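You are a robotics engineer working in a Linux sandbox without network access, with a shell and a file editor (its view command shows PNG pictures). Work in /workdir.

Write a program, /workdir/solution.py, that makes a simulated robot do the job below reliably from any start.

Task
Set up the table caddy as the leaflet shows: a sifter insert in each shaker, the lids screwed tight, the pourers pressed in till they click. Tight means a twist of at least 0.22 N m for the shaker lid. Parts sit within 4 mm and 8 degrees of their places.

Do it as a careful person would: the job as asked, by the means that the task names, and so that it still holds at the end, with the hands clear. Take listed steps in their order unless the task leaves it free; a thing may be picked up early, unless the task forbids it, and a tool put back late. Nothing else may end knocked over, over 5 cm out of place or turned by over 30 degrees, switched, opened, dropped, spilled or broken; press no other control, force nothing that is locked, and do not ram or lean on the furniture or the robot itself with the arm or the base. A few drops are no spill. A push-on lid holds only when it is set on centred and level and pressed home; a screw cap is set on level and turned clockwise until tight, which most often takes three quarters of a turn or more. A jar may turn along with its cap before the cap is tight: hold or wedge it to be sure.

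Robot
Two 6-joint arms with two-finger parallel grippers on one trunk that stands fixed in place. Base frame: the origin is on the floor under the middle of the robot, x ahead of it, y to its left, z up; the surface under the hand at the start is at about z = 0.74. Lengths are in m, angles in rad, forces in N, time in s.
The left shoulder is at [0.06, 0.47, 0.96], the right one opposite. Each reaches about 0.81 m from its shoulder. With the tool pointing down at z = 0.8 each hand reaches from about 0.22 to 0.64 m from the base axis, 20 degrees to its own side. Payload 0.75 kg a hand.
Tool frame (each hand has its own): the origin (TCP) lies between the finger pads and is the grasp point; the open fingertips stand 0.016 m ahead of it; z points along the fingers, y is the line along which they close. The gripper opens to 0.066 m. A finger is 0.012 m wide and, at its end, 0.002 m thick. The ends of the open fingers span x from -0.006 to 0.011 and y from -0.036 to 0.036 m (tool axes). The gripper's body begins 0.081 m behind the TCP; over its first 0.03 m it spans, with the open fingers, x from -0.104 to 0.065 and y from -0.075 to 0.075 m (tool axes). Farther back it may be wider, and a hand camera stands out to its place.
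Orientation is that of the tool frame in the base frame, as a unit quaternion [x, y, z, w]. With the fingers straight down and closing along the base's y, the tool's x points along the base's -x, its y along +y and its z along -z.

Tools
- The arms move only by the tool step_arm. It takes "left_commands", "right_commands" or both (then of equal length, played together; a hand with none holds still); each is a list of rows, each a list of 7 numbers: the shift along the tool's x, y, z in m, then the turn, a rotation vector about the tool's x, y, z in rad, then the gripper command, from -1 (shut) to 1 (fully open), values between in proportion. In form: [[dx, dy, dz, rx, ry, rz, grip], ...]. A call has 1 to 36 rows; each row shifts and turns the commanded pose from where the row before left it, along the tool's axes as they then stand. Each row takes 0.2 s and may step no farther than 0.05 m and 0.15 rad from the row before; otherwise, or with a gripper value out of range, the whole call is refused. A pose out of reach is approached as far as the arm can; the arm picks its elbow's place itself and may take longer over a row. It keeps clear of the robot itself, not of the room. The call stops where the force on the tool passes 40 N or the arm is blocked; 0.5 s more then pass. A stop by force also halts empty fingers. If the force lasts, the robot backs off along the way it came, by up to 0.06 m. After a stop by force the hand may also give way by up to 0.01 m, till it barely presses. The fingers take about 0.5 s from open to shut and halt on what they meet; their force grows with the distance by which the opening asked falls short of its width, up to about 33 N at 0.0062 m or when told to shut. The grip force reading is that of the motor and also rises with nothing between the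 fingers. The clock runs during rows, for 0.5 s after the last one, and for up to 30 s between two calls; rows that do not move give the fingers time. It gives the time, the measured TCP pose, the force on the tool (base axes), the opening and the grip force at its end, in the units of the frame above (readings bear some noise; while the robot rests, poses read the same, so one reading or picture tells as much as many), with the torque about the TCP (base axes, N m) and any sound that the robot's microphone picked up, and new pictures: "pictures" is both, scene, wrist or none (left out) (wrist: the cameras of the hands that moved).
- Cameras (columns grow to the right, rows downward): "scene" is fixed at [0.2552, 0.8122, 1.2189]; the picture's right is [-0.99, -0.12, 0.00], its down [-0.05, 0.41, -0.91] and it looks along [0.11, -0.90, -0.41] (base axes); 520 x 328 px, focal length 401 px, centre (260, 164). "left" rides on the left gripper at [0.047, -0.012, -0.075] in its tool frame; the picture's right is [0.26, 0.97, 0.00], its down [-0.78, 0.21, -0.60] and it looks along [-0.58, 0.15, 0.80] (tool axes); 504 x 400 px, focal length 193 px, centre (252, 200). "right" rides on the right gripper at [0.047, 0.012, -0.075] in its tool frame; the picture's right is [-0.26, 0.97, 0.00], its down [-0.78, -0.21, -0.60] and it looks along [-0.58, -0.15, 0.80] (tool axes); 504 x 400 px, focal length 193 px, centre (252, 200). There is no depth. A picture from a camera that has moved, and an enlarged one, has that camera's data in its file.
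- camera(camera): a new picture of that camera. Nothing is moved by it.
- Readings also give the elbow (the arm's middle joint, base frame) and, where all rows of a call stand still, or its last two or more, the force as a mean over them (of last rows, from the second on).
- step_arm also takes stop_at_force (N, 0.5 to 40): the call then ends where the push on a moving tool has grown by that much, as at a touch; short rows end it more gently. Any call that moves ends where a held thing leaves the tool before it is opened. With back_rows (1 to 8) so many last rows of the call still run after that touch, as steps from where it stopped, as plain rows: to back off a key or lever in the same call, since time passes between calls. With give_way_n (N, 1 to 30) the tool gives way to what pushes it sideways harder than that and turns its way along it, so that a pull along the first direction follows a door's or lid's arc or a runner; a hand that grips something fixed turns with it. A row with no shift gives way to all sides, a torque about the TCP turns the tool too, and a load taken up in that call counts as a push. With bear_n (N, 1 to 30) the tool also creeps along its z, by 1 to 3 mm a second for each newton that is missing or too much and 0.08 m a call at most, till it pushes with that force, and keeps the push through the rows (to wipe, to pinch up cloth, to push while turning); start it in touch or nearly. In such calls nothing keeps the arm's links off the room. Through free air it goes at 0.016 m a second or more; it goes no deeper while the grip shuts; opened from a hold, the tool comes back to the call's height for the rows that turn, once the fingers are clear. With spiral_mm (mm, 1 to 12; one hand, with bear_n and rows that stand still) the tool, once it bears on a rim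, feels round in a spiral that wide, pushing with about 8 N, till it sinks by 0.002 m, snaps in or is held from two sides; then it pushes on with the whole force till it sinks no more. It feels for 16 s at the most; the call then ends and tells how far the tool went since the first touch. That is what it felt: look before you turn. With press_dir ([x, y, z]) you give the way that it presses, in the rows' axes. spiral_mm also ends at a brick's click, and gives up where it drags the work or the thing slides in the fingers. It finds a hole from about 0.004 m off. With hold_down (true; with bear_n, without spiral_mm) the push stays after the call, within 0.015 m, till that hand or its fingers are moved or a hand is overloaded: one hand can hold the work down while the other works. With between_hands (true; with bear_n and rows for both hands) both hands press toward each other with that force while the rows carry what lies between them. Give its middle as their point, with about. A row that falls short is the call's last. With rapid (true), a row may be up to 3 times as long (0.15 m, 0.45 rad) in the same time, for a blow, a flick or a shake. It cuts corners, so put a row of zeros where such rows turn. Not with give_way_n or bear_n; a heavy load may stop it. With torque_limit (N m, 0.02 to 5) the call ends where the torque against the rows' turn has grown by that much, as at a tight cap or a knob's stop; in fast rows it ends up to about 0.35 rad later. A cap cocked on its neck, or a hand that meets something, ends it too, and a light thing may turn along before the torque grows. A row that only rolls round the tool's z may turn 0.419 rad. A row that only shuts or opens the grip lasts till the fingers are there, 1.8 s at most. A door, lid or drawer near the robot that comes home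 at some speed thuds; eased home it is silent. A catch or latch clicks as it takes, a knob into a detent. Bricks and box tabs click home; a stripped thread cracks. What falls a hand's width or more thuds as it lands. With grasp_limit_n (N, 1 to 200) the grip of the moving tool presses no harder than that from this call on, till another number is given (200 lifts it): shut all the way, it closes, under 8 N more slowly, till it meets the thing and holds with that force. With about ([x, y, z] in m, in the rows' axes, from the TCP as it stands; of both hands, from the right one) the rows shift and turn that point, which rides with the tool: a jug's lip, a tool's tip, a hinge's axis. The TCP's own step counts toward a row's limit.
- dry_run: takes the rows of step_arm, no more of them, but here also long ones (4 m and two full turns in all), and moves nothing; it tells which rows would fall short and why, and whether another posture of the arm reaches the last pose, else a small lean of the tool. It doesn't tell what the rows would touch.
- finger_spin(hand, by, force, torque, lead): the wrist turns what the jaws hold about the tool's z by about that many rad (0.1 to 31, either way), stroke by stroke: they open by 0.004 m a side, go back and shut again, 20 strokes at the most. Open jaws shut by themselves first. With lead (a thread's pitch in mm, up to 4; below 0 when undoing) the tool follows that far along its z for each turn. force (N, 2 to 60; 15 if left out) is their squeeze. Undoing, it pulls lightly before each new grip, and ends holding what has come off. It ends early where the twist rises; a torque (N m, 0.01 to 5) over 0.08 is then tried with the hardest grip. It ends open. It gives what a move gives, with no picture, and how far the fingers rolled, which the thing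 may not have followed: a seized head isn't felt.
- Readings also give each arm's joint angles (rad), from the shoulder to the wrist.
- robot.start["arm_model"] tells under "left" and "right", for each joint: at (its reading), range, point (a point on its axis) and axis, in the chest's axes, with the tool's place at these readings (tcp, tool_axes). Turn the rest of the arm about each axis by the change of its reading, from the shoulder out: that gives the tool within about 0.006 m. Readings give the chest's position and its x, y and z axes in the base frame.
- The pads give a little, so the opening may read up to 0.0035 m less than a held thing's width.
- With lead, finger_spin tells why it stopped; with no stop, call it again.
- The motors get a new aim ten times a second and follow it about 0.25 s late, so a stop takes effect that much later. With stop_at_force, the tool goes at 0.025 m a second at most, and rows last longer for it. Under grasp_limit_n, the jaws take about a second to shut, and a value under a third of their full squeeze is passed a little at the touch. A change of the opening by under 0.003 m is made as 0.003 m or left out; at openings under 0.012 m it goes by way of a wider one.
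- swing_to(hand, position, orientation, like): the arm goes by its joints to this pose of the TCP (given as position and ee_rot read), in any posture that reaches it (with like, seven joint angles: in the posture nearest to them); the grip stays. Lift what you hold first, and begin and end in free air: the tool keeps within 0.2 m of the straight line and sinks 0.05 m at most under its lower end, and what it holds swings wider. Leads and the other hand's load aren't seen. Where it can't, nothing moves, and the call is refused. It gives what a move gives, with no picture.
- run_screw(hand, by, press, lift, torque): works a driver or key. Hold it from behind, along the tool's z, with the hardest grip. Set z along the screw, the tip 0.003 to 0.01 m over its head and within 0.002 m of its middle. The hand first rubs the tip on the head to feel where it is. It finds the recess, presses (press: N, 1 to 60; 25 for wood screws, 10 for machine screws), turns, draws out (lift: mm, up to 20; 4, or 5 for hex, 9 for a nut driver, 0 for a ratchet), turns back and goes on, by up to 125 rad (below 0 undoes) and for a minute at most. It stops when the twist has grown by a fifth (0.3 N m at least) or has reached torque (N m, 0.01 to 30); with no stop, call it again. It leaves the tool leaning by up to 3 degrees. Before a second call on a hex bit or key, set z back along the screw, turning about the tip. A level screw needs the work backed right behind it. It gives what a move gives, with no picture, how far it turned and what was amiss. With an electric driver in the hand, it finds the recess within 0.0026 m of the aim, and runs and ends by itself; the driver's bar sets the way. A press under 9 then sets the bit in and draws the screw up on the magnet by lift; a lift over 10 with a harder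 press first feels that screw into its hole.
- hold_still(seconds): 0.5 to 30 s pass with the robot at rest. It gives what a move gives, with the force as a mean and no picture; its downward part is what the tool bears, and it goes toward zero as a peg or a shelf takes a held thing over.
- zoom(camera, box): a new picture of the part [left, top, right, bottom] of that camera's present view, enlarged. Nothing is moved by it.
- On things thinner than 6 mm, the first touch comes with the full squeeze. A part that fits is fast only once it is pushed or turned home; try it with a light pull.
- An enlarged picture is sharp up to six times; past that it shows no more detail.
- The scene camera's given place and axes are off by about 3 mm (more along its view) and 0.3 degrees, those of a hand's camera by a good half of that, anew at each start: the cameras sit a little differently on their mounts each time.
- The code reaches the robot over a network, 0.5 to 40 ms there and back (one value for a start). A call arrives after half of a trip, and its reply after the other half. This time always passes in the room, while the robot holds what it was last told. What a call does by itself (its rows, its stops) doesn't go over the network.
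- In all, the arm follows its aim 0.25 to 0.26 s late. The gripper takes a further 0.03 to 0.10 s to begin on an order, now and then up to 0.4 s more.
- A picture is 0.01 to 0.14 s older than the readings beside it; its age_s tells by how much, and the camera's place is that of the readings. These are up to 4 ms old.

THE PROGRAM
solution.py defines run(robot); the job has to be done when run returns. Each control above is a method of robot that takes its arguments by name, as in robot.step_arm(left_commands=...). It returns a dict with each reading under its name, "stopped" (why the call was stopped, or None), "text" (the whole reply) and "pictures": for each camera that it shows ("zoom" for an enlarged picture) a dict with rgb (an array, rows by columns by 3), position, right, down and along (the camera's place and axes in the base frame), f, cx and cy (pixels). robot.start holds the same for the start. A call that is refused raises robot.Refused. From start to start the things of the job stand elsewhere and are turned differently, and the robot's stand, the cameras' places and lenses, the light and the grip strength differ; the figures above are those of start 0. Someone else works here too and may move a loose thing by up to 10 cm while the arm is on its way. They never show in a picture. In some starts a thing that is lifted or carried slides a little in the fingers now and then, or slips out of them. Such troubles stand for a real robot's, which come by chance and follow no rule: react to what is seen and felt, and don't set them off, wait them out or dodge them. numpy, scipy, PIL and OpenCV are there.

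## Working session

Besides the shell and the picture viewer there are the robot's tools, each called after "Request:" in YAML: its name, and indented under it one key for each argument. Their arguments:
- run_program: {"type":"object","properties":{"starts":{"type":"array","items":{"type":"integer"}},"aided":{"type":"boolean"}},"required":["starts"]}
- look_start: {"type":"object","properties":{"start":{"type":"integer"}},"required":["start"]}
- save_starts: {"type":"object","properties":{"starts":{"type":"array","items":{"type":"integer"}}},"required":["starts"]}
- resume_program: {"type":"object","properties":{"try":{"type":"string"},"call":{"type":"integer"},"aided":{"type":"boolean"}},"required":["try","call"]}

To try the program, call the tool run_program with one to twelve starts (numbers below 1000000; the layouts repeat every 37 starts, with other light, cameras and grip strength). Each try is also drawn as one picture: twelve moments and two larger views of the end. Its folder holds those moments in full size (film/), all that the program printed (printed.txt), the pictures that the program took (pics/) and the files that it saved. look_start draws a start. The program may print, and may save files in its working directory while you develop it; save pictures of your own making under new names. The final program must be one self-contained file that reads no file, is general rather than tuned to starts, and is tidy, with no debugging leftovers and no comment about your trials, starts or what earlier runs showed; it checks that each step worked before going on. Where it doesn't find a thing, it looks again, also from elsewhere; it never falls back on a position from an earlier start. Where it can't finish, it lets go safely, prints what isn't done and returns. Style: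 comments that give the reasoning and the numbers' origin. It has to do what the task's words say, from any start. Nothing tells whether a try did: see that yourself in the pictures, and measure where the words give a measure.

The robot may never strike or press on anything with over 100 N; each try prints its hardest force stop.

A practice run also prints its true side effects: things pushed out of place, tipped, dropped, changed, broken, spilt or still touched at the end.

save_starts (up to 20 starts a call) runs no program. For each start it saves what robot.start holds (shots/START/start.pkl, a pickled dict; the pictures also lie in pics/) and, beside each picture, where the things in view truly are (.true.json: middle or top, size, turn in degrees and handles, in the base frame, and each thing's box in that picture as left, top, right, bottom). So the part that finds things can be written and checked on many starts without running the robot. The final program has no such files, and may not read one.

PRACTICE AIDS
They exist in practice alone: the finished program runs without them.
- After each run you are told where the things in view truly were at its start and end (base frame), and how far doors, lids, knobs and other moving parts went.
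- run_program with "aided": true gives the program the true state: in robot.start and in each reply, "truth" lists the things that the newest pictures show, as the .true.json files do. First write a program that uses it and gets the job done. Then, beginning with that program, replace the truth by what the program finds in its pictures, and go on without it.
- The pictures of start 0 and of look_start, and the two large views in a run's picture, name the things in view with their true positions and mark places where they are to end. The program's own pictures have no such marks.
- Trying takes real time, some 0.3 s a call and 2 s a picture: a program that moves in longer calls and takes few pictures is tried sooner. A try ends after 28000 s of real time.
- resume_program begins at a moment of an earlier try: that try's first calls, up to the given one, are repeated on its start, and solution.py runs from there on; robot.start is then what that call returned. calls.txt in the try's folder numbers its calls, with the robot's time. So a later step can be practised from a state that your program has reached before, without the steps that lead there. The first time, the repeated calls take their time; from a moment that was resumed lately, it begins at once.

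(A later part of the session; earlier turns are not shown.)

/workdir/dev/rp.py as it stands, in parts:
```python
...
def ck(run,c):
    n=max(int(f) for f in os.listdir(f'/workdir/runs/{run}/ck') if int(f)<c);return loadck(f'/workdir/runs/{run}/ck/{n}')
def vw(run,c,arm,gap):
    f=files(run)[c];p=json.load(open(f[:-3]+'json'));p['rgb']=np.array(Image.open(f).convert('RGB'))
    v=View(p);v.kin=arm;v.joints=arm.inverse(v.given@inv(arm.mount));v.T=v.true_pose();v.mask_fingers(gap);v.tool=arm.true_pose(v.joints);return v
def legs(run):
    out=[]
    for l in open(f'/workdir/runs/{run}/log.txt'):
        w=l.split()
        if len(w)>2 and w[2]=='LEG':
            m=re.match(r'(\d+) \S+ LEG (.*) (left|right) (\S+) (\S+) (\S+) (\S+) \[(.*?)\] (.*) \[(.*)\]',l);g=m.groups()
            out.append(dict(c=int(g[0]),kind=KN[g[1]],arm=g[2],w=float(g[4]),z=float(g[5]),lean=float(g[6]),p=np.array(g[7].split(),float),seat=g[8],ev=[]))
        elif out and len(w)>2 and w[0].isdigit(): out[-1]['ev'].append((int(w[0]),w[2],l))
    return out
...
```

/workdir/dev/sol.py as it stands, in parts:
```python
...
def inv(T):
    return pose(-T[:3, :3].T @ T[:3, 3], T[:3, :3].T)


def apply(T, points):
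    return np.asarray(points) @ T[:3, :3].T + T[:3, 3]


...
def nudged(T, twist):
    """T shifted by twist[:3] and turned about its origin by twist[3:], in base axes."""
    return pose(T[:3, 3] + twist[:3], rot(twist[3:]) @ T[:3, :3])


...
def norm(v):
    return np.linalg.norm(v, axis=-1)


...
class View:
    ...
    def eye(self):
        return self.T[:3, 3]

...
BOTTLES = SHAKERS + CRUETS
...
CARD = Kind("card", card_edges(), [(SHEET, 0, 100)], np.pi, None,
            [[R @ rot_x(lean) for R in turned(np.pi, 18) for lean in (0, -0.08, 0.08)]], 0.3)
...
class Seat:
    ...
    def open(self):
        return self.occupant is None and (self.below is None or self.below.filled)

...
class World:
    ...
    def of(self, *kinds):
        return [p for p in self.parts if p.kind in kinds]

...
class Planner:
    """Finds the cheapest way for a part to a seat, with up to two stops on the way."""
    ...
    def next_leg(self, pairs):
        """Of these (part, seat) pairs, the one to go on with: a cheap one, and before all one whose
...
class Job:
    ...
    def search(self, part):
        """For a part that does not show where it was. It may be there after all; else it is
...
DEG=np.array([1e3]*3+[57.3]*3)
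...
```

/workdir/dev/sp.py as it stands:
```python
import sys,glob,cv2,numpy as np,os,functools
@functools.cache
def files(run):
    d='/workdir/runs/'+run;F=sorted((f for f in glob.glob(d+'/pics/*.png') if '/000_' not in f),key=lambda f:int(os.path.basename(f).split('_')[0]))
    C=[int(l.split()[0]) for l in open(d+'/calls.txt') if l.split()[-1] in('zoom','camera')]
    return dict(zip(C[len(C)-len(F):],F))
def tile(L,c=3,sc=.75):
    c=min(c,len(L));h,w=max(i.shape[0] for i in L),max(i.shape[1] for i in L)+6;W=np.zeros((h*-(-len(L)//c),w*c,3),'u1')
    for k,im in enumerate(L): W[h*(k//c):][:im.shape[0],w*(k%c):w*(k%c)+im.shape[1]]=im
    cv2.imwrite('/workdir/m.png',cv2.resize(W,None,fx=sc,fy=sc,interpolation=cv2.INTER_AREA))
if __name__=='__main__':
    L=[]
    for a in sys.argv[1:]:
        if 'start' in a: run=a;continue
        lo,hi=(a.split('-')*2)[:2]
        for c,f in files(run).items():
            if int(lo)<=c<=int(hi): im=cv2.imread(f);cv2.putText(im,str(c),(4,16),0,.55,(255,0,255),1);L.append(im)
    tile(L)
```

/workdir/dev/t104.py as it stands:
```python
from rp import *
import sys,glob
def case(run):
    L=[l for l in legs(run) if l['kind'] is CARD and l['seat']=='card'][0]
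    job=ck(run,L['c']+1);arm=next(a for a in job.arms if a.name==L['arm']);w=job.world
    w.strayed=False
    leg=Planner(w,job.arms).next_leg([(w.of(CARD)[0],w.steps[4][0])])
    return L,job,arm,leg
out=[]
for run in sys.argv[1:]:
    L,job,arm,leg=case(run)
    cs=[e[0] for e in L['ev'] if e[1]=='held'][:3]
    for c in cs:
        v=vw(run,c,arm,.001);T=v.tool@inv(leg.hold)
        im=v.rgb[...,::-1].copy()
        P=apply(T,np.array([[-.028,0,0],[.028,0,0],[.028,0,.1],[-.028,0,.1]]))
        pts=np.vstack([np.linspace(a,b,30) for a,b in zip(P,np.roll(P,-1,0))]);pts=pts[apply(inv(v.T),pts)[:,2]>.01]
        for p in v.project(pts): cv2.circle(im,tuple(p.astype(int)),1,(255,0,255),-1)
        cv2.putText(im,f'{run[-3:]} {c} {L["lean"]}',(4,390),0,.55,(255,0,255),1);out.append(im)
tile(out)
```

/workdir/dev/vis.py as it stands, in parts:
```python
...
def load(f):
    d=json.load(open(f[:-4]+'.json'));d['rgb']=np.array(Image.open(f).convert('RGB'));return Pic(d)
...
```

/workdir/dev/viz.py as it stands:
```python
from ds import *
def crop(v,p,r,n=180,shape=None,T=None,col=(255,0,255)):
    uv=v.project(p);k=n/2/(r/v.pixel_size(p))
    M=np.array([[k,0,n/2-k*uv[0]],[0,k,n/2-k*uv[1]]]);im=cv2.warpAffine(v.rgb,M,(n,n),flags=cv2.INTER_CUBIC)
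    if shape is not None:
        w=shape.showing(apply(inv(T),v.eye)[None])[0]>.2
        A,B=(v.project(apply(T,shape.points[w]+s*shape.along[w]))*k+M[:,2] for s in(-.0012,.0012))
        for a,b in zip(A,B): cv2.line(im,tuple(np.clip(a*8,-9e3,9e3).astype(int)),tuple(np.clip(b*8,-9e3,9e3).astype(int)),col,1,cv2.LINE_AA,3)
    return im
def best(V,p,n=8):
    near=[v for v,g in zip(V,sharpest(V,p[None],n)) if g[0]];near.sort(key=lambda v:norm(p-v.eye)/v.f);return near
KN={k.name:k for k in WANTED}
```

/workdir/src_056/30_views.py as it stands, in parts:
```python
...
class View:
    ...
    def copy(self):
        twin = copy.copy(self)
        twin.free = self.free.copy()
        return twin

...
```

```bash
cd /workdir && export OMP_NUM_THREADS=1 OPENBLAS_NUM_THREADS=1 && cat > dev/t106.py <<'E'
from rp import *
import sys,glob,pickle
def case(run):
    L=[l for l in legs(run) if l['kind'] is CARD and l['seat']=='card'][0]
    job=ck(run,L['c']+1);arm=next(a for a in job.arms if a.name==L['arm']);w=job.world
    w.strayed=False
    leg=Planner(w,job.arms).next_leg([(w.of(CARD)[0],w.steps[4][0])])
    return L,job,arm,leg
out=[]
for d in sorted(glob.glob('/workdir/runs/0[45]*_start*')):
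    run=d.split('/')[-1]
    if int(run[:3])<47: continue
    try:
        L,job,arm,leg=case(run)
        if leg.arm.name!=L['arm']: print(run,'other arm');continue
        ev=[e for e in L['ev'] if e[1]=='held']
        at=[e for e in L['ev'] if e[1]=='at'][-1]
        miss=np.array(re.search(r'\[(.*?)\]',at[2]).group(1).split(),float)/DEG
        hold=leg.hold@nudged(np.eye(4),miss*[1,0,1,0,1,0])
        for e in ev[:3]:
            v=vw(run,e[0],arm,.001);tool=v.tool;v.kin=None
            out.append((run,e[0],v,tool,hold,len(ev),any(x[1]=='SEATED' for x in L['ev'])))
        print(run,len(ev),L['lean'],L['z'],flush=True)
    except Exception as e: print(run,'x',repr(e)[:60])
pickle.dump(out,open('/workdir/dev/cards.pkl','wb'))
E
cd dev && time python3 t106.py 2>&1 | tail -70
```

```text
047_start159 1 0.15 0.075
047_start160 1 0.6 0.075
047_start161 1 0.6 0.075
047_start162 x IndexError('list index out of range')
047_start163 1 0.3 0.075
047_start164 1 0.6 0.075
047_start165 1 0.6 0.075
047_start166 1 0.3 0.075
047_start167 1 0.45 0.075
047_start168 6 0.6 0.075
047_start169 1 0.3 0.075
047_start170 1 0.45 0.075
048_start162 1 0.3 0.075
049_start171 1 0.6 0.075
049_start172 1 0.6 0.075
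049_start173 1 0.45 0.075
049_start174 1 0.45 0.075
049_start175 1 0.45 0.075
049_start176 1 0.45 0.075
049_start177 1 0.3 0.075
049_start178 1 0.3 0.075
049_start179 1 0.3 0.075
049_start180 1 0.3 0.075
049_start181 1 0.6 0.075
049_start182 1 0.3 0.075
050_start176 x IndexError('list index out of range')
051_start181 x IndexError('list index out of range')
052_start183 1 0.45 0.075
052_start184 1 0.3 0.075
052_start185 1 0.3 0.075
052_start186 1 0.3 0.075
052_start187 1 0.45 0.075
052_start188 x IndexError('list index out of range')
052_start189 1 0.3 0.075
052_start190 1 0.3 0.075
052_start191 1 0.6 0.075
052_start192 1 0.75 0.075
052_start193 1 0.75 0.075
052_start194 1 0.3 0.075
053_start190 x IndexError('list index out of range')
054_start190 x IndexError('list index out of range')
055_start195 1 0.6 0.075
055_start196 1 0.15 0.075
055_start197 1 0.6 0.075
055_start198 1 0.6 0.075
055_start199 1 0.3 0.075
055_start200 1 0.3 0.075
055_start201 1 0.6 0.075
055_start202 1 0.6 0.075
055_start203 1 0.3 0.075
055_start204 1 0.45 0.075
055_start205 1 0.6 0.075
055_start206 1 0.3 0.075
056_start207 1 0.45 0.075
056_start208 1 0.6 0.075
056_start209 1 0.6 0.075
056_start210 1 0.45 0.075
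056_start211 1 0.45 0.075
056_start212 9 0.45 0.075
056_start213 1 0.45 0.075
056_start214 1 0.3 0.075
056_start215 1 0.3 0.075
056_start216 1 0.3 0.075
056_start225 1 0.6 0.075
056_start234 1 0.75 0.075
real	0m3.729s
user	0m3.127s
sys	0m0.268s
```

```bash
cd /workdir/dev && export OMP_NUM_THREADS=1 OPENBLAS_NUM_THREADS=1 && python3 t104.py 056_start212 047_start168 056_start210 056_start213 056_start208 && grep -n -A45 'LEG card' ../runs/056_start212/log.txt | cut -c1-170 | head -60
```

```text
442:1110 1473 LEG card right 1.662 0.002 0.075 0.45 [0.512 -0.398 0.809] card [0.599 -0.172 0.762]
443-1111 1474 way 2 [1.0, 1.0]
444-1114 1479 way 1 [1.0]
445-1118 1482 way 1 [1.0]
446-1122 1485 way 1 [1.0]
447-1125 1487 confirm card 0.8169 [1.0 0.1 0.0 -0.0 -2.7 -2.1]
448-1128 1490 confirm card 0.8186 [0.1 -0.0 0.0 -0.0 -0.0 -0.2]
449-1130 1492 at [0.1 -0.6 -0.6 0.2 -0.2 0.1]
450-1132 1494 grip 0.0009 0.002 [0.3 -0.1 0.2 0.3 -0.1 -0.3]
451-1134 1496 way 2 [1.0, 1.0]
452-1138 1500 held 0.5781 [0.3 -1.2 -0.1 0.3 0.1 -0.1] 0.0009
453-1140 1501 caddy 0.5669 [0.0 -0.2 0.8 0.2 0.1 -0.3]
454-1142 1504  dip [2.3 0.3 8.3 0.9 0.1 -0.9] -2.549
455-1144 1506  dip [1.3 1.9 7.8 0.4 -0.6 0.1] 0.2789
456-1146 1508  dip [2.5 3.2 7.7 0.7 0.0 -0.4] -2.069
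457-1148 1510  dip [2.6 0.6 7.4 0.3 -0.6 -0.3] 1.023
458-1150 1512  dip [1.8 2.6 6.7 0.4 0.1 -0.1] -1.317
459-1152 1514  dip [3.4 0.9 6.5 0.2 -0.7 0.1] -1.302
460-1154 1516  dip [3.2 0.8 6.7 0.4 -0.3 -0.3] -1.137
461-1156 1518  dip [3.1 -0.1 6.2 0.1 -0.8 -0.2] 2.786
462-1158 1520  dip [-0.0 1.4 5.6 0.3 0.6 -0.9] 0.8381
463-1163 1524 held 0.6622 [0.8 -1.8 -0.5 1.0 0.5 -0.9] 0.0009
464-1165 1526 caddy 0.5577 [-0.5 0.2 0.6 0.2 0.2 -0.1]
465-1167 1528  dip [2.3 1.5 8.2 0.7 0.2 -0.5] -2.17
466-1169 1530  dip [1.3 2.7 7.6 0.3 -0.5 0.1] 0.3555
467-1171 1532  dip [1.2 1.8 7.5 0.7 -0.0 -0.5] -1.143
468-1173 1534  dip [1.5 2.0 7.8 0.5 -0.6 -0.2] 1.428
469-1175 1536  dip [0.9 -0.4 7.8 0.3 -0.1 -0.5] -1.725
470-1177 1538  dip [3.2 -1.5 7.5 0.1 -1.0 -0.2] -2.424
471-1179 1540  dip [3.8 -2.1 7.7 0.5 -0.3 -0.7] -2.092
472-1181 1543  dip [2.8 1.7 7.5 0.5 -0.6 0.1] 3.849
473-1183 1545  dip [1.1 0.8 7.3 0.4 0.1 -0.2] -0.8176
474-1188 1549 held 0.6694 [0.5 -0.9 -0.3 0.6 0.3 -0.7] 0.0009
475-1190 1550 caddy 0.5564 [0.3 0.5 0.4 0.2 0.1 0.1]
476-1192 1553  dip [2.6 -1.0 7.6 0.7 -0.1 -0.9] -3.119
477-1194 1555  dip [3.0 -1.9 7.8 0.5 -0.6 -0.4] -1.212
478-1196 1557  dip [2.3 -2.8 7.8 0.7 -0.1 -0.6] -1.2
479-1198 1559  dip [3.7 -2.5 7.5 0.5 -0.7 -0.6] 0.272
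480-1200 1561  dip [3.8 -4.1 7.4 0.2 -0.2 -0.7] -3.05
481-1202 1563  dip [4.5 -3.4 7.6 0.6 -1.0 -0.5] -1.318
482-1204 1565  dip [4.8 -3.7 7.9 0.6 -0.2 -0.8] -0.8324
483-1206 1567  dip [4.3 -3.3 7.7 0.2 -0.7 -0.7] 3.201
484-1208 1569  dip [3.9 -3.8 7.4 0.4 -0.2 -1.1] -2.902
485-1213 1574 held 0.6594 [0.2 -0.0 -0.1 0.1 0.1 -0.3] 0.0009
486-1215 1575 caddy 0.5677 [0.8 -0.8 1.7 0.0 -0.0 0.2]
487-1217 1577  dip [2.8 0.5 6.3 0.4 -0.6 -0.4] -3.88
```

View /workdir/m.png

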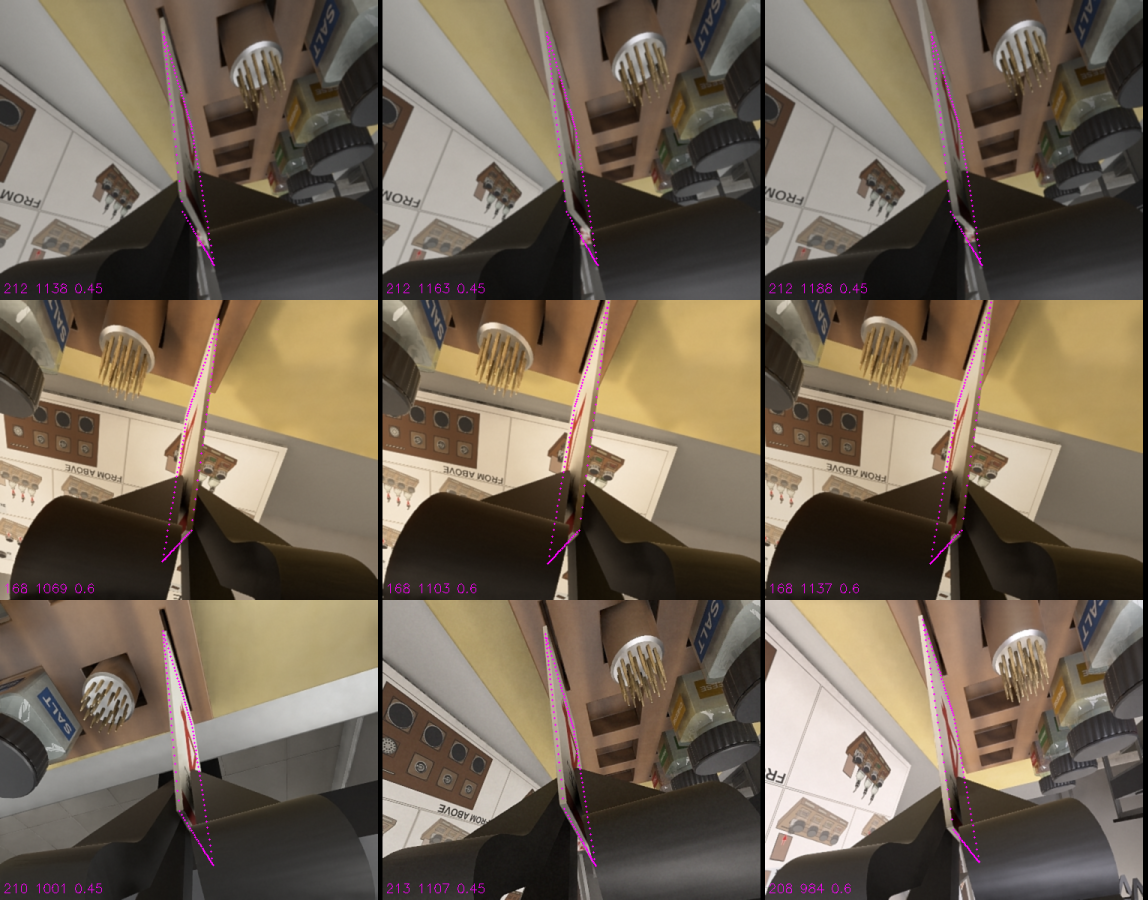

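```bash
cd /workdir/dev && export OMP_NUM_THREADS=1 OPENBLAS_NUM_THREADS=1 && cat ../src/30_views.py | sed -n 1,141p; cat > t107.py <<'E'
from rp import *
import pickle,sys
D=pickle.load(open('cards.pkl','rb'))
sel=[d for d in D if d[0][-3:] in ('212','168','210','213','208','196','192','234')]
out=[]
for run,c,v,tool,hold,n,ok in sel:
    T=tool@inv(hold)
    im=cv2.resize(v.rgb[...,::-1].copy(),None,fx=1,fy=1)
    im[v.free==0]//=2
    cv2.putText(im,f'{run[-3:]} {c} f{v.f:.0f}',(4,390),0,.55,(255,0,255),1);out.append(im)
    print(run,c,np.round(apply(inv(T),v.eye)*1e3,1),v.f)
tile(out)
E
python3 t107.py
```

```text
# ---------------------------------------------------------------- pictures

def camera_pose(picture):
    u, _, v = np.linalg.svd(np.array([picture["right"], picture["down"], picture["along"]]).T)
    return pose(picture["position"], u @ v)


# The corners of one finger in tool axes, y counted from its pad, as the hand cameras show it.
FINGER = np.array([[x * s, y, z] for s in (1, -1) for x, y, z in
                   [(0.007, 0, 0.016), (0.007, 0.004, 0.016), (0.018, 0.002, -0.056),
                    (0.016, 0.036, -0.05)]])


FINGER_MOUNT = np.array([[x * s, y, z] for s in (1, -1) for x, y, z in
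                         [(0.019, 0.003, -0.056), (0.019, 0.003, -0.07), (0.02, 0.018, -0.047),
                          (0.02, 0.05, -0.047), (0.02, 0.05, -0.07)]])


def sample(image, uv, nearest=False):
    """The image's values at pixel places (..., 2); zero outside."""
    n = uv.size // 2
    flat = np.zeros((-(-max(n, 1) // 1024) * 1024, 2), np.float32)  # remap wants short rows
    flat[:n] = uv.reshape(-1, 2)
    out = cv2.remap(image, flat.reshape(-1, 1024, 2), None,
                    cv2.INTER_NEAREST if nearest else cv2.INTER_LINEAR)
    return out.reshape(len(flat), -1)[:n].reshape(uv.shape[:-1] + image.shape[2:])


def tones(rgb):
    """Red over green, green over blue and lightness, all as logarithms: a surface keeps the
    first two, and a step keeps all three, in bright and in dim light."""
    c = np.log(rgb.astype(np.float32) + 8)
    return c @ np.array([[1, 0, 1 / 3], [-1, 1, 1 / 3], [0, -1, 1 / 3]], np.float32)


def colour_cast(pictures):
    """Most of the room is grey, so the commonest colour in a camera's pictures is its cast."""
    c = np.vstack([tones(cv2.blur(rgb, (5, 5))[::4, ::4]).reshape(-1, 3) for rgb in pictures])
    c = c[(c[:, 2] > 4.2) & (c[:, 2] < 5.4), :2]
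    cast = np.median(c, 0)
    for _ in range(5):
        cast = c[norm(c - cast) < 0.08].mean(0)
    return np.r_[cast, 0].astype(np.float32)


class View:
    """A picture with its camera. `free` is 0 where the camera's own fingers are."""

    def __init__(self, picture, kin=None, reply=None):
        self.rgb = cv2.GaussianBlur(np.asarray(picture["rgb"], np.uint8), (0, 0), 0.6)  # less grain
        self.f = picture["f"]
        self.centre = np.array([picture["cx"], picture["cy"]]) - 0.5  # pixel middles are whole
        self.given = self.T = camera_pose(picture)
        self.kin = kin
        self.free = np.ones(self.rgb.shape[:2], np.uint8)
        if kin:
            self.joints = kin.read_joints(reply)
            self.T = self.true_pose()
            self.mask_fingers(reply[kin.name + "_finger_gap"])

    def copy(self):
        twin = copy.copy(self)
        twin.free = self.free.copy()
        return twin

    def true_pose(self, errors=None):
        return self.kin.correction(self.joints, errors) @ self.given @ self.kin.remount(errors)

    def mask_fingers(self, gap):
        camera = self.kin.mount @ self.kin.remount()
        for side in (1, -1):
            for part in (FINGER, FINGER_MOUNT):
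                uv = self.project((part + [0, gap / 2, 0]) * [1, side, 1], camera)
                hull = cv2.convexHull(np.clip(uv, -3e4, 3e4).astype(np.int32))
                cv2.fillConvexPoly(self.free, hull, 0)
        margin = 2 * int(0.02 * self.f) + 1  # 2 mm at the fingertips, for the mount's error
        self.free = cv2.erode(self.free, np.ones((margin, margin), np.uint8))

    @property
    def eye(self):
        return self.T[:3, 3]

    def project(self, points, T=None):
        T = self.T if T is None else T
        X = (points - T[:3, 3]) @ T[:3, :3]
        return self.f * X[..., :2] / np.maximum(X[..., 2:], 1e-4) + self.centre

    def rays(self, uv):
        xy = (np.asarray(uv, float) - self.centre) / self.f
        return np.concatenate([xy, np.ones_like(xy[..., :1])], -1) @ self.T[:3, :3].T

    def on_level(self, uv, z):
        d = self.rays(uv)
        return self.eye + d * (z - self.eye[2]) / np.minimum(d[..., 2:], -1e-3)

    def sees(self, points):
        return sample(self.free, self.project(points), True) > 0

    def pixel_size(self, point):
        return max((point - self.eye) @ self.T[:3, 2], 0.02) / self.f

    def colours(self, uv):
        return tones(sample(self.rgb, uv)) - self.kin.cast

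    def snap(self, points, outward, along, reach, tone=0, towards=None):
        """Looks for each model edge within `reach` pixels across it.

        tone tells whether its inside is darker (-1) or lighter (1); or `towards` is the way
        that the colour steps going outward. With neither, any step counts.
        Returns the pixels found, the edges' normals there and the steps' strengths."""
        uv = self.project(points)
        t = unit(self.project(points + 1e-3 * along) - uv)
        n = np.stack([t[:, 1], -t[:, 0]], 1)
        n *= np.sign(((self.project(points + 1e-3 * outward) - uv) * n).sum(1))[:, None]
        pitch = max(0.5, reach / 10)
        s = span(reach + 3 * pitch, pitch)
        line = uv[:, None] + n[:, None] * s[:, None]
        rgb = sum(np.float32(sample(self.rgb, line + k * pitch * t[:, None])) for k in (-2, 0, 2)) / 3
        d, plain = (c[:, 4:] + c[:, 3:-1] - c[:, 1:-3] - c[:, :-4] for c in (tones(rgb), rgb))
        if towards is None:
            tone = np.reshape(tone, (-1, 1))
            step = (norm(d[..., :2]) + np.where(tone, -tone * d[..., 2], abs(d[..., 2]))) / 2
        else:
            step = d @ towards / 2
        s = s[2:-2]
        k = (step * np.exp(-0.5 * (s / reach) ** 2))[:, 1:-1].argmax(1) + 1
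        strength = step[np.arange(len(k)), k]
        # Logarithms draw a blurred edge towards its dark side, so the plain values place it.
        plain = (plain * plain[np.arange(len(k)), k][:, None]).sum(-1)
        k = np.where(abs(s - s[k][:, None]) < 1.2 + pitch, plain, -1)[:, 1:-1].argmax(1) + 1
        a, b, c = (plain[np.arange(len(k)), k + j] for j in (-1, 0, 1))
        offset = s[k] + pitch * np.clip((a - c) / np.minimum(2 * (a - 2 * b + c), -1e-6), -1, 1)
        clear = sample(self.free, line[:, ::3], True).min(1) > 0
        return uv + n * offset[:, None], n, strength * clear


def sharpest(views, points, count):
    """For each view and point: whether it is among the few that show the point largest."""
    size = np.array([v.sees(points) * v.f / norm(points - v.eye) for v in views])
    limit = np.sort(size, 0)[-min(count, len(views))]
    return (size >= np.maximum(limit, 0.3 * size.max(0))) & (size > 0)
047_start168 1069 [ 89.1  14.2 122.6] 298.4
047_start168 1103 [ 89.1  14.2 122.6] 322.0
047_start168 1137 [ 89.1  14.2 122.6] 322.0
052_start192 1212 [ 93.5  12.1 109.5] 280.6
055_start196 947 [-58.8  11.5 152. ] 319.3
056_start208 984 [ 93.2 -12.6 125.1] 311.1
056_start210 1001 [-82.9  13.7 133. ] 310.1
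056_start212 1138 [-78.7  11.4 130.3] 296.1
056_start212 1163 [-78.7  11.4 130.3] 296.1
056_start212 1188 [-78.7  11.4 130.3] 296.0
056_start213 1107 [-79.1  11.5 134. ] 301.5
056_start234 1604 [ 95.1 -14.6 108.5] 285.2
```

View /workdir/m.png

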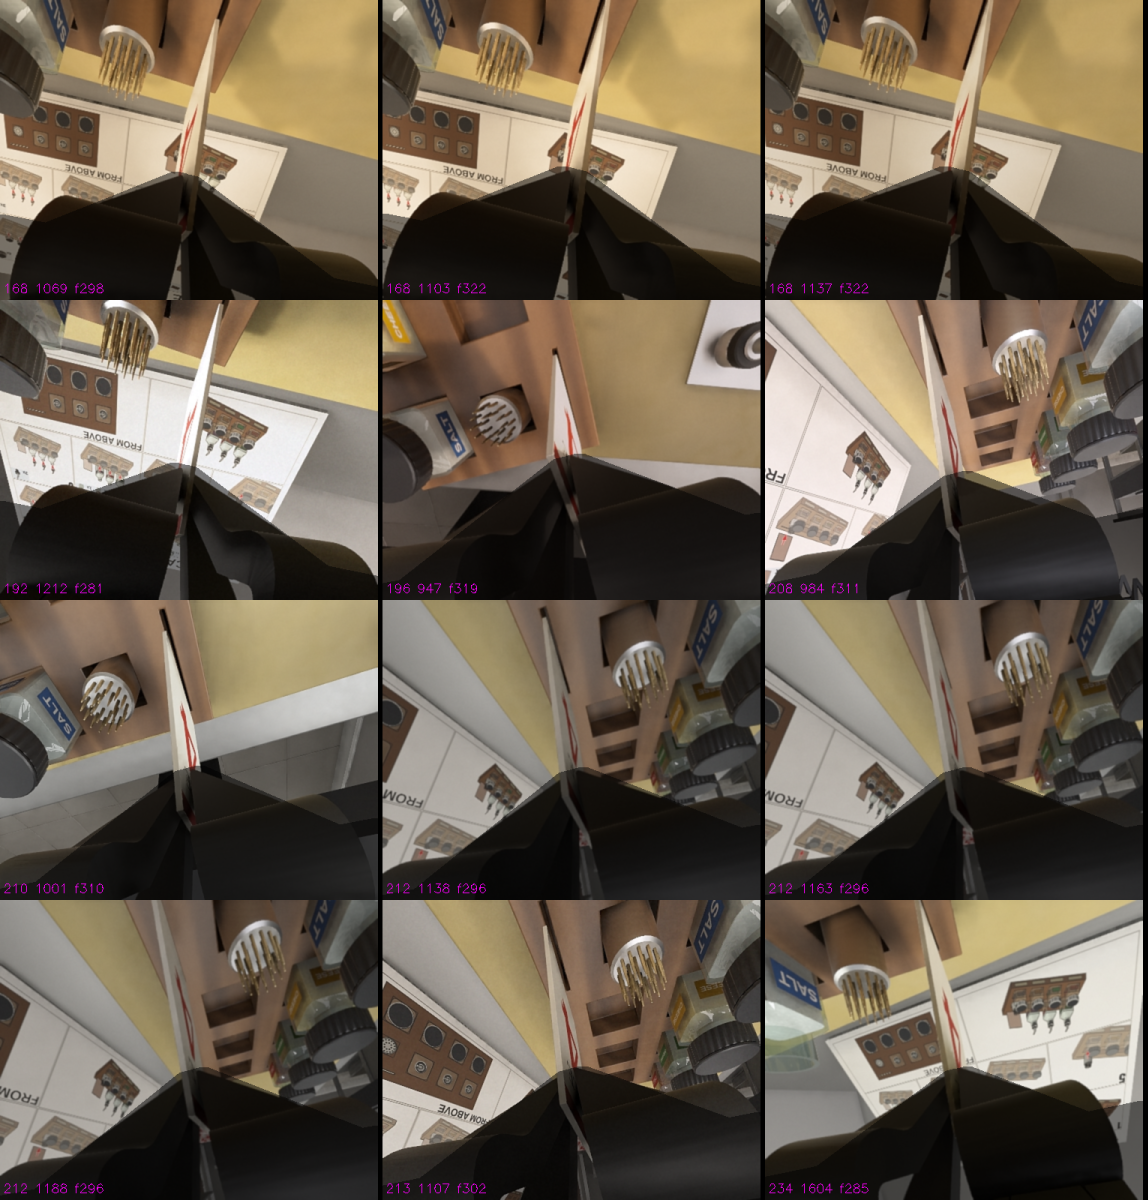

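```bash
cd /workdir && cat src/63_routes.py src/25_arm.py; grep -n -A32 "^def viewpoints" src/*.py | cut -d- -f3- | head -60; grep -n -A6 "^def side_pose" src/*.py
```

```text
# ---------------------------------------------------------------- ways through the air
# What a second of travel costs beyond itself while it keeps none, one, ... or all of the MARGINS.
RISK = np.array([300, 40, 12, 3, 0])
# A joint's change counts as this many seconds for each rad, at the speed of Arm.travel.
PACE = np.array([2.7, 2.5, 2.0, 1.0, 1.3, 1.3])


def side_pose(arm, x, y, z, yaw=0.0, lean=0.0, towards=0.0):
    """A pose of the right hand, y counted outward; for the left hand, its mirror image."""
    return pose([x, -arm.side * y, z], tool_axes(arm.side * yaw, lean, arm.side * towards))


def route(arm, heights, start, goal, body):
    """The poses to travel through, each with the speed on the way to it. They are chosen from
    poses above the two ends and the middle; a stretched arm can only rise if it also draws in.
    A load is carried low, so that it does not fall far if it slips."""
    poses = [start, goal, side_pose(arm, 0.36, 0.25, 1.1)]
    for T in (start, goal):
        inward = unit((arm.shoulder - T[:3, 3]) * [1, 1, 0])
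        poses += [shifted(T, rise * (UP + k * inward)) for rise in (0.035, 0.08, 0.14, 0.21) for k in (0, 0.6, 1.4)]
    half = arm.forward((arm.inverse(start) + arm.inverse(goal)) / 2)
    poses += [shifted(half, UP * (max(start[2, 3], goal[2, 3]) + rise - half[2, 3])) for rise in (0.03, 0.08, 0.14)]
    poses = np.array(poses)
    poses = poses[np.isfinite(strain(arm, poses)) | (np.arange(len(poses)) < 2)]
    q = arm.inverse(poses)
    seconds, above = norm((q[:, None] - q) * PACE), np.maximum(poses[:, 2, 3] - poses[:2, 2, 3].max(), 0)
    cost = seconds + 0.8 + 2.5 * bool(arm.load) * (above[:, None] + above)  # each call ends with a pause
    risks = {}
    while True:  # only the stretches of the best way so far are checked
        before, way = dijkstra(cost, indices=1, return_predecessors=True)[1], [0]
        while way[-1] != 1:
            way.append(before[way[-1]])
        stretches = list(zip(way, way[1:]))
        if all(s in risks for s in stretches):
            return [(poses[j], 0.4 if risks[i, j] else 1.0) for i, j in stretches]
        for i, j in set(stretches) - set(risks):
            forearms, tools = arm.links(np.linspace(q[i], q[j], int(10 * seconds[i, j]) + 8)[1:-1])
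            kept = np.minimum(heights.room(tools, body, 0.015), heights.room(forearms, FOREARM_BODY, 0.015))
            risks[i, j] = risks[j, i] = RISK[kept].mean() * seconds[i, j]
            cost[i, j] = cost[j, i] = cost[i, j] + risks[i, j]


def viewpoints(arms, heights, target, count, distance=0.2, front=np.zeros(3)):
    """A few (arm, tool pose) from which a place shows clear of things and fingers: from different
    sides, and rather from its front."""
    ray = unit(np.array([-0.15, 0, 1]))  # in tool axes: in the upper half of the picture
    R = np.array([tool_axes(towards + turn, lean, towards) for towards in np.arange(12) * np.pi / 6
                  for lean in (0.1, 0.35, 0.65) for turn in (0, 0.8, -0.8, 1.6, -1.6, np.pi)] * 3)
    far = np.repeat(distance * np.array([0.8, 1.1, 1.5]), len(R) // 3)
    looks = R @ ray
    sight = target - looks[:, None] * np.linspace(0.035, far, 20).T[..., None]
    blocked = (heights.plain[heights.cells(sight[..., 0], sight[..., 1])] > sight[..., 2]).any(1)
    poses = np.array([pose(target - looks * far[:, None] - R @ arm.mount[:3, 3], R) for arm in arms])
    cost = np.array([effort(arm, heights, T, FULL_GAP, (-0.03, 0)) for arm, T in zip(arms, poses)])
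    cost += 8 * blocked + 2 * far / distance + 4 * looks @ front
    chosen = []
    while len(chosen) < count and np.isfinite(cost.min()):
        a, k = np.unravel_index(cost.argmin(), cost.shape)
        chosen.append((arms[a], poses[a, k]))
        cost += 6 * np.exp(-(norm(looks - looks[k]) / 0.5) ** 2)
        cost[a] -= 0.5  # a change of arms takes time
    return sorted(chosen, key=lambda c: c[0].name)
# ---------------------------------------------------------------- moving an arm
FULL_GAP, NO_GAP = 0.066, 0.0004  # shut on the card, the gap reads 0.001
STIFFNESS = np.array([120, 280, 250, 45, 110, 20.0])  # N m per rad, from pressing on the table


def usual_lead(q, way):
    """How far a soft joint rests short of its aim: from gravity, and from friction in the way that
    it last moved. Both grow with the links' lever arms (rad, found by stepping each joint to and fro)."""
    fore = np.sin(q[1] + q[2])
    hand = fore * np.cos(q[4]) + np.cos(q[1] + q[2]) * np.sin(q[4]) * np.cos(q[3])
    elbow = fore + hand / 2
    shoulder = np.sin(q[1] + DOG_LEG) + elbow
    return (way * [0.002, 0.0087 * shoulder, 0.0083, 0.0033, 0.0043, 0.0016]
            - [0, 0.004 + 0.0087 * shoulder, 0.0073 * elbow, 0, 0.005 * hand, 0])


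class Stopped(Exception):
    """A move ended early: it met something, or the held thing left the fingers."""


class Arm(Kinematics):
    """Moves one arm to true poses. It keeps track of the commanded pose, `aim`."""

    def __init__(self, robot, name):
        super().__init__(name, robot.start)
        self.robot = robot
        self.reply = robot.start
        self.aim = self.read_pose(self.reply)
        self.target = self.joints  # where the joints are meant to be
        self.way = np.zeros(6, int)  # the way that each joint last moved
        self.learnt = np.zeros((3, 6))  # for each way, what this arm needs beyond the usual lead
        self.opening = FULL_GAP
        self.engaged = False  # whether the fingers, or their load, are down among things
        self.clicks = 0
        self.taken_at = None  # the tool's pose at its last grasp
        self.load, self.hold, self.width = None, None, 0.0  # the held part, the tool in its frame, its width

    @property
    def joints(self):
        return self.inverse(self.read_pose(self.reply))

    @property
    def pose(self):
        return self.true_pose(self.joints)

    @property
    def gap(self):
        return self.reply[self.name + "_finger_gap"]

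    @property
    def goal(self):
        """Where the tool is meant to be."""
        return self.true_pose(self.target)

    @property
    def lead(self):
        """The joints' aim less their target."""
        return usual_lead(self.target, self.way) + self.learnt[self.way, range(6)]

    @property
    def load_pose(self):
        return self.pose @ inv(self.hold)

    def true_pose(self, q):
        return self.forward(q + self.offsets(q))

    def joints_for(self, T):
        q = self.inverse(T)
        if not np.isfinite(q).all():
            raise Stopped("out of reach")
        return q - self.offsets(q - self.errors[:6])

    def rows_to(self, T):
        """Rows from the aim to T, split to keep within 0.05 m and 0.15 rad each."""
        start, twist = self.aim, between(self.aim, T)
        count = int(max(norm(twist[:3]) / 0.049, norm(twist[3:]) / 0.149)) + 1
        rows = []
        for k in range(1, count + 1):
            goal = nudged(start, twist * k / count)
            step = inv(self.aim) @ goal
            rows.append([*step[:3, 3].tolist(), *rotvec(step[:3, :3]).tolist(),
                         2 * float(self.opening) / FULL_GAP - 1])
            self.aim = goal
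        return rows

    def send(self, rows, **options):
        for k in range(0, len(rows), 36):
            try:
                self.reply = self.robot.step_arm(**{self.name + "_commands": rows[k:k + 36]},
                                                 pictures="none", **options)
                why = self.reply["stopped"] or ("out of reach" in self.reply["text"] and "out of reach")
                self.clicks += "snap" in str(self.reply.get("heard"))
            except self.robot.Refused as refusal:
                why = str(refusal)
            if why:
                self.take_over()
                raise Stopped(why)

    def take_over(self):
        """After a stop or one of the robot's own skills, it goes on from where the tool is."""
        self.target = self.joints
        self.aim = self.forward(self.target + self.lead)

    def follow(self, path, **options):
        """Goes through these joint places, leading each joint by its friction."""
        rows = []
        for q in path:
            self.way = np.where(abs(q - self.target) > 0.0007, np.sign(q - self.target), self.way).astype(int)
            self.target = q
            rows += self.rows_to(self.forward(q + self.lead))
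        self.send(rows, **options)

    def line_path(self, start, T, step):
        twist = between(start, T)
        count = int(max(norm(twist[:3]) / step, norm(twist[3:]) / min(0.13, 8 * step))) + 1
        return [self.joints_for(nudged(start, twist * k / count)) for k in range(1, count + 1)]

    def line(self, *poses, step=0.03, **options):
        """Straight lines through these true poses, `step` m in each 0.2 s."""
        path = []
        for start, T in zip((self.goal,) + poses, poses):
            path += self.line_path(start, T, step)
        self.follow(path, **options)

    def trim(self):
        """After a move in free air: what each joint still misses goes into its lead."""
        if norm(self.goal[:3, 3] - self.pose[:3, 3]) > 0.008:  # more than friction explains
            note("ADRIFT", between(self.goal, self.pose) * DEG, (self.target - self.joints) * 1e3)  #D
            return self.fix_aim()
        miss = np.clip(self.target - self.joints, -0.008, 0.008)
        self.learnt += 0.15 * miss
        self.learnt[self.way, range(6)] += 0.3 * miss
        self.learnt = self.learnt.clip(-0.012, 0.012)

    def press(self, T, force):
        """Aims past a pose by as much as the joints give under a downward force, so that the
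        tool pushes straight and does not drift sideways."""
        q = self.target = self.joints_for(T)
        sink = (self.forward(q)[2, 3] - self.forward(q + 1e-4 * np.eye(6))[:, 2, 3]) / 1e-4
        self.send(self.rows_to(self.forward(q + self.lead + sink * force / STIFFNESS)))

    def twist(self, poses, torque):
        """Turns through these poses, one in each 0.2 s. Returns whether this torque ended it."""
        try:
            self.follow([self.joints_for(T) for T in poses], torque_limit=torque)
        except Stopped as why:
            if "torque" not in str(why):
                raise
            return True
        return False

    def grip(self, opening):
        self.opening = float(np.clip(opening, 0, FULL_GAP))
        self.send(self.rows_to(self.aim))

    def fix_aim(self):
        """Rows count on from the robot's own aim, which a stop or a row that falls short shifts unseen.
        Its joint move, here to where the tool should already be, makes that aim known again."""
        self.way = 0 * self.way
        aim = self.forward(self.target + self.lead)
        try:
            self.reply = self.robot.swing_to(hand=self.name, position=aim[:3, 3].tolist(),
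                                             orientation=Rotation.from_matrix(aim[:3, :3]).as_quat().tolist(),
                                             like=list(self.reply[self.name + "_joint angles"]))
        except self.robot.Refused:
            return
        self.aim = aim

    def travel(self, T, speed=1.0):
        """Along a straight line in joint space; at full speed the tool makes 0.2 m a second."""
        start, goal = self.target, self.joints_for(T)
        probe = self.forward(np.linspace(start, goal, 9))
        twists = np.array([between(a, b) for a, b in zip(probe, probe[1:])])
        count = int(8 * max(norm(twists[:, :3]).max() / 0.04, norm(twists[:, 3:]).max() / 0.135) / speed) + 1
        self.follow(np.linspace(start, goal, count + 1)[1:])

    def rest(self):
        """Lets the arm come to rest, since a picture is up to 0.14 s older than its readings."""
        self.reply = self.robot.hold_still(seconds=0.5)

    def look(self, box=None):
        """A picture of this hand's camera, or of a box in it (as shares of its size), enlarged."""
        if box is None:
            return View(self.robot.camera(camera=self.name)["pictures"][self.name], self, self.reply)
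        box = np.round(np.tile(self.frame, 2) * box).astype(int).tolist()
        return View(self.robot.zoom(camera=self.name, box=box)["pictures"]["zoom"], self, self.reply)

    def look_at(self, point, radius):
        """A picture enlarged to a ball round a point."""
        x, y, z = apply(inv(self.pose @ self.mount @ self.remount()), point)
        z = max(z, 0.02)
        half = np.clip(self.focal * radius * norm([x, y, z]) / z ** 2 / self.frame[1], 1 / 12, 1 / 2)
        middle = np.clip(self.focal * np.array([x, y]) / z / self.frame + 0.5, half, 1 - half)
        return self.look(np.r_[middle - half, middle + half])
src/63_routes.py:43:def viewpoints(arms, heights, target, count, distance=0.2, front=np.zeros(3)):
    """A few (arm, tool pose) from which a place shows clear of things and fingers: from different
    sides, and rather from its front."""
    ray = unit(np.array([-0.15, 0, 1]))  # in tool axes: in the upper half of the picture
    R = np.array([tool_axes(towards + turn, lean, towards) for towards in np.arange(12) * np.pi / 6
                  for lean in (0.1, 0.35, 0.65) for turn in (0, 0.8, -0.8, 1.6, -1.6, np.pi)] * 3)
    far = np.repeat(distance * np.array([0.8, 1.1, 1.5]), len(R) // 3)
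    looks = R @ ray
    sight = target - looks[:, None] * np.linspace(0.035, far, 20).T[..., None]
    blocked = (heights.plain[heights.cells(sight[..., 0], sight[..., 1])] > sight[..., 2]).any(1)
    poses = np.array([pose(target - looks * far[:, None] - R @ arm.mount[:3, 3], R) for arm in arms])
    cost = np.array([effort(arm, heights, T, FULL_GAP, (-0.03, 0)) for arm, T in zip(arms, poses)])
    cost += 8 * blocked + 2 * far / distance + 4 * looks @ front
    chosen = []
    while len(chosen) < count and np.isfinite(cost.min()):
        a, k = np.unravel_index(cost.argmin(), cost.shape)
        chosen.append((arms[a], poses[a, k]))
        cost += 6 * np.exp(-(norm(looks - looks[k]) / 0.5) ** 2)
        cost[a] -= 0.5  # a change of arms takes time
    return sorted(chosen, key=lambda c: c[0].name)
src/63_routes.py:8:def side_pose(arm, x, y, z, yaw=0.0, lean=0.0, towards=0.0):
src/63_routes.py-9-    """A pose of the right hand, y counted outward; for the left hand, its mirror image."""
src/63_routes.py-10-    return pose([x, -arm.side * y, z], tool_axes(arm.side * yaw, lean, arm.side * towards))
src/63_routes.py-11-
src/63_routes.py-12-
src/63_routes.py-13-def route(arm, heights, start, goal, body):
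src/63_routes.py-14-    """The poses to travel through, each with the speed on the way to it. They are chosen from
```

```bash
cd /workdir/dev && cat > t108.py <<'E'
from rp import *
import glob
for d in sorted(glob.glob('/workdir/runs/0[45]*_start*')):
    run=d.split('/')[-1]
    if int(run[:3])<47: continue
    try: L=[l for l in legs(run) if l['kind'] is CARD and l['seat']=='card'][0]
    except Exception: continue
    h=[float(re.search(r'\[(.*?)\]',e[2]).group(1).split()[2]) for e in L['ev'] if e[1]=='dip']
    g=re.findall(r'\[(.*?)\]',[l for l in open(d+'/log.txt') if 'LEG card' in l and ' card [' in l.split(']',1)[1]][0])[-1]
    print(run[-3:],L['arm'][0],g,h[:8])
E
python3 t108.py; cat dev.py | head -50
```

```text
159 r 0.339 -0.163 0.762 [0.2, 0.8]
160 r 0.584 -0.058 0.762 [0.4, 0.2]
161 r 0.588 -0.148 0.762 [-1.4, -1.1]
163 r 0.534 -0.132 0.762 [-2.3, -2.3]
164 r 0.415 0.053 0.762 [-1.7, -1.6]
165 r 0.409 0.069 0.762 [3.4, -0.7, -3.8]
166 r 0.534 -0.223 0.762 [-0.8, -1.0]
167 r 0.543 -0.116 0.762 [-3.8, -3.7]
168 l 0.544 0.011 0.762 [2.6, 6.5, 2.7, 6.5, 2.7, 6.6, 2.6, 6.5]
169 r 0.532 -0.119 0.762 [0.1, 0.4]
170 r 0.408 0.063 0.762 [-2.9, -0.2]
162 r 0.541 -0.221 0.762 [-0.7, 0.3]
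171 r 0.589 -0.121 0.762 [-0.7, -0.9]
172 r 0.592 -0.122 0.762 [-2.6, -2.5]
173 r 0.340 -0.086 0.762 [3.0, 2.9, 6.9, 3.0, 2.9, -1.3]
174 r 0.545 -0.121 0.762 [-0.1, -0.8]
175 r 0.599 -0.175 0.762 [3.7, 4.9, 3.5, 3.3, 0.4, 0.4]
176 r 0.589 -0.224 0.762 [0.7, -0.1]
177 r 0.367 -0.126 0.762 [5.2, 1.4, 0.5]
178 r 0.541 -0.178 0.762 [-1.0, -1.2]
179 r 0.540 -0.225 0.762 [-0.1, -1.4]
180 r 0.539 -0.126 0.762 [-0.5, -0.9]
181 r 0.597 -0.132 0.762 [-1.1, 0.1]
182 r 0.543 -0.124 0.762 [-1.0, -1.0]
183 r 0.542 -0.119 0.762 [-0.8, -0.9]
184 r 0.535 -0.117 0.762 [3.6, 1.2, 1.4]
185 r 0.542 -0.177 0.762 [-0.1, -0.6]
186 r 0.397 -0.135 0.762 [0.8, 0.3]
187 l 0.571 0.082 0.762 [1.6, 0.9]
189 r 0.539 -0.124 0.762 [-1.5, -1.4]
190 r 0.532 -0.225 0.762 [-1.3, -2.8]
191 r 0.432 0.076 0.762 [4.2, 4.6, 4.4, 4.4, 4.3, 3.6, 4.4, 0.5]
192 l 0.610 0.045 0.762 [-0.6, -0.5]
193 r 0.567 0.003 0.762 [1.5, 2.7]
194 r 0.536 -0.178 0.762 [-0.7, -0.0]
195 r 0.590 -0.171 0.762 [3.1, 3.3, 3.7, 3.4, 3.4, 1.1, 0.8]
196 r 0.341 -0.162 0.762 [-0.0, 0.2]
197 r 0.589 -0.059 0.762 [2.9, 1.1]
198 r 0.588 -0.145 0.762 [-2.9, -2.4]
199 r 0.540 -0.218 0.762 [1.9, -1.1]
200 r 0.537 -0.130 0.762 [-0.7, 0.2]
201 r 0.414 0.055 0.762 [-0.9, -0.4]
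202 r 0.408 0.070 0.762 [-2.3, -1.9]
203 r 0.535 -0.224 0.762 [-2.2, -0.5]
204 r 0.541 -0.117 0.762 [-1.7, -1.8]
205 l 0.554 0.011 0.762 [0.3, -0.1]
206 r 0.531 -0.115 0.762 [-1.5, -1.9]
207 r 0.398 0.061 0.762 [-0.1, -0.6]
208 r 0.584 -0.120 0.762 [3.1, 0.6, 0.7]
209 r 0.593 -0.120 0.762 [-4.2, -5.5]
210 r 0.342 -0.086 0.762 [0.1, 0.5]
211 r 0.543 -0.121 0.762 [-1.7, -1.9]
212 r 0.599 -0.172 0.762 [8.3, 7.8, 7.7, 7.4, 6.7, 6.5, 6.7, 6.2]
213 r 0.588 -0.223 0.762 [-2.2, -0.6]
214 r 0.365 -0.127 0.762 [-1.8, -0.7]
215 r 0.542 -0.179 0.762 [-1.7, -1.0]
216 r 0.540 -0.228 0.762 [-1.2, -1.1]
225 r 0.590 -0.130 0.762 [0.4, -1.0]
234 r 0.596 -0.055 0.762 [2.5, 6.3, 2.8, 6.6, 2.9, -0.4]
import pickle,os,sys,io,time,traceback,warnings
warnings.simplefilter('ignore');cv2.setNumThreads(1)
DEG=np.array([1e3]*3+[57.3]*3)
class Spy:
    def __init__(s,r,n=0): s.r,s.n,s.start,s.Refused,s.t,s.pics=r,n,r.start,r.Refused,0,0
    def __getattr__(s,k):
        def f(**a):
            s.n+=1;o=getattr(s.r,k)(**a);s.t=o.get('time',s.t);s.pics+=k in('camera','zoom')
            if o.get('stopped') or o.get('heard'): note('!!',k,o.get('stopped'),o.get('heard'))
            odd=[l for l in o.get('text','').splitlines() if 'joints allow a turn' not in l and not l.startswith(('time:','left_','right_','chest ','stopped','heard','stops so far'))]
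            if odd and k not in('camera','zoom') and not o.get('stopped'): note('TEXT',k,' | '.join(odd)[:260])
            if 'truth' in o and k in('camera','zoom'): s.truth=o['truth']
            return o
        return f
def fmt(x):
    if isinstance(x,np.ndarray): return '['+' '.join(('%.3f' if abs(x).max()<1 and len(x)==3 else '%.1f')%v for v in x)+']'
    return '%.4g'%x if isinstance(x,(float,np.floating)) else str(x)
def note(*a):
    if SPY: open('log.txt','a').write('%d %.0f '%(SPY.n,SPY.t)+' '.join(map(fmt,a))+'\n')
SPY=None
class Pk(pickle.Pickler):
    def persistent_id(s,o): return o.name if isinstance(o,Kind) else 'robot' if isinstance(o,Spy) else ('cls',o.__name__) if isinstance(o,type) and o.__name__ in('Job','Arm','World','Part','Seat') else None
class Up(pickle.Unpickler):
    def persistent_load(s,i): return SPY if i=='robot' else globals()[i[1]] if isinstance(i,tuple) else next(k for k in WANTED if k.name==i)
def checkpoint(job):
    if SPY:
        os.makedirs('ck',exist_ok=True);Pk(open('ck/%d'%SPY.n,'wb')).dump(job);note('ck cpu %.0f'%time.process_time())
def loadck(f): return Up(open(f,'rb')).load()
RESUME=None
def run(robot):
    global SPY
    SPY=Spy(robot)
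    try:
        if RESUME: SPY.n=int(RESUME.split('/')[-1]);job=loadck('/workdir/runs/'+RESUME);job.__dict__.setdefault('slides',0)
        else: job=Job(SPY)
        job.work()
    except Exception as e: print('EXC',repr(e),[(f.name,f.lineno) for f in traceback.extract_tb(e.__traceback__)][1:][-5:]);note('EXC',traceback.format_exc())
    print('t %.0f cpu %.0f'%(SPY.t,time.process_time()),sum('TROUBLE' in l for l in open('log.txt')),'troubles')
```

```bash
cd /workdir/dev && cat > t109.py <<'E'
from rp import *
import glob,collections
A=collections.defaultdict(list)
for d in sorted(glob.glob('/workdir/runs/05[256]_start*')):
    run=d.split('/')[-1]
    for L in legs(run):
        ats=[];ok=None
        for e in L['ev']:
            if e[1]=='at': ats.append(np.array(re.search(r'\[(.*?)\]',e[2]).group(1).split(),float)[:3])
            if e[1]=='grip': break
        if ats:
            bad=any('missed' in e[2] or 'does not get' in e[2] for e in L['ev'][:14])
            A[L['kind'].name if L['kind'] not in BOTTLES else 'bottle'].append((run[-3:],ats,bad))
for k,v in A.items():
    last=np.array([a[1][-1] for a in v]);first=np.array([a[1][0] for a in v])
    print(k,len(v),'norm>3:',(norm(last)>3).sum(),'high>1.5:',(last[:,2]<-1.5).sum(),'high>2.5:',(last[:,2]<-2.5).sum(),'retries',sum(len(a[1])>1 for a in v))
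    for a in v:
        if a[2] or (k=='insert' and a[1][-1][2]<-1.5): print('   ',a[0],[x.tolist() for x in a[1]],a[2])
E
python3 t109.py; grep -n -B2 -A14 "^def tool_axes" ../src/10*.py; grep -n "INSERT" ../src/62_hand.py
```

```text
bottle 371 norm>3: 16 high>1.5: 17 high>2.5: 1 retries 3
    192 [[1.5, 0.3, -0.2]] True
insert 185 norm>3: 9 high>1.5: 6 high>2.5: 0 retries 5
    188 [[-0.5, 3.7, -0.8]] True
    188 [[0.1, 1.1, -2.0]] False
    195 [[-0.1, 1.0, -1.8]] False
    197 [[-0.1, 0.0, -0.8]] True
    198 [[0.7, 0.5, -1.6]] False
    203 [[-1.5, -0.8, -1.9]] False
    205 [[1.3, -0.9, -0.5]] True
    206 [[-0.8, -0.2, -1.3]] True
    225 [[-0.6, 1.2, -1.6]] False
    234 [[1.6, -3.1, 3.1], [0.0, 3.7, -2.4]] True
lid 167 norm>3: 10 high>1.5: 5 high>2.5: 1 retries 3
    187 [[-0.7, 1.8, 0.9]] True
    207 [[0.0, 0.5, 1.0]] True
    214 [[1.6, 4.7, -0.5], [1.1, 4.6, -2.4]] True
toothpicks 45 norm>3: 7 high>1.5: 1 high>2.5: 0 retries 0
card 38 norm>3: 1 high>1.5: 3 high>2.5: 0 retries 0
pourer 121 norm>3: 4 high>1.5: 5 high>2.5: 1 retries 2
85-
86-
87:def tool_axes(yaw, lean=0.0, towards=0.0):
88-    """Fingers down and turned by yaw, their tips then swung by lean towards a heading."""
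89-    return rot(compass(towards - np.pi / 2) * lean) @ rot_z(yaw) @ DOWN
90-
91-
92-def grid(*axes):
93-    return np.stack(np.meshgrid(*axes, indexing="ij"), -1).reshape(-1, len(axes))
94-
95-
96-def span(half, step):
97-    """Evenly spaced values from -half to half, zero among them."""
98-    n = int(round(half / step))
99-    return np.arange(-n, n + 1) * step
100-
101-
62:                G = grasp(z + (0.006 * abs(np.sin(lean)) if kind is INSERT else 0), yaw, lean)
88:    INSERT: Grasps(INSERT, [(0.0105, 0.036, [0], 0)], 1.5),
```

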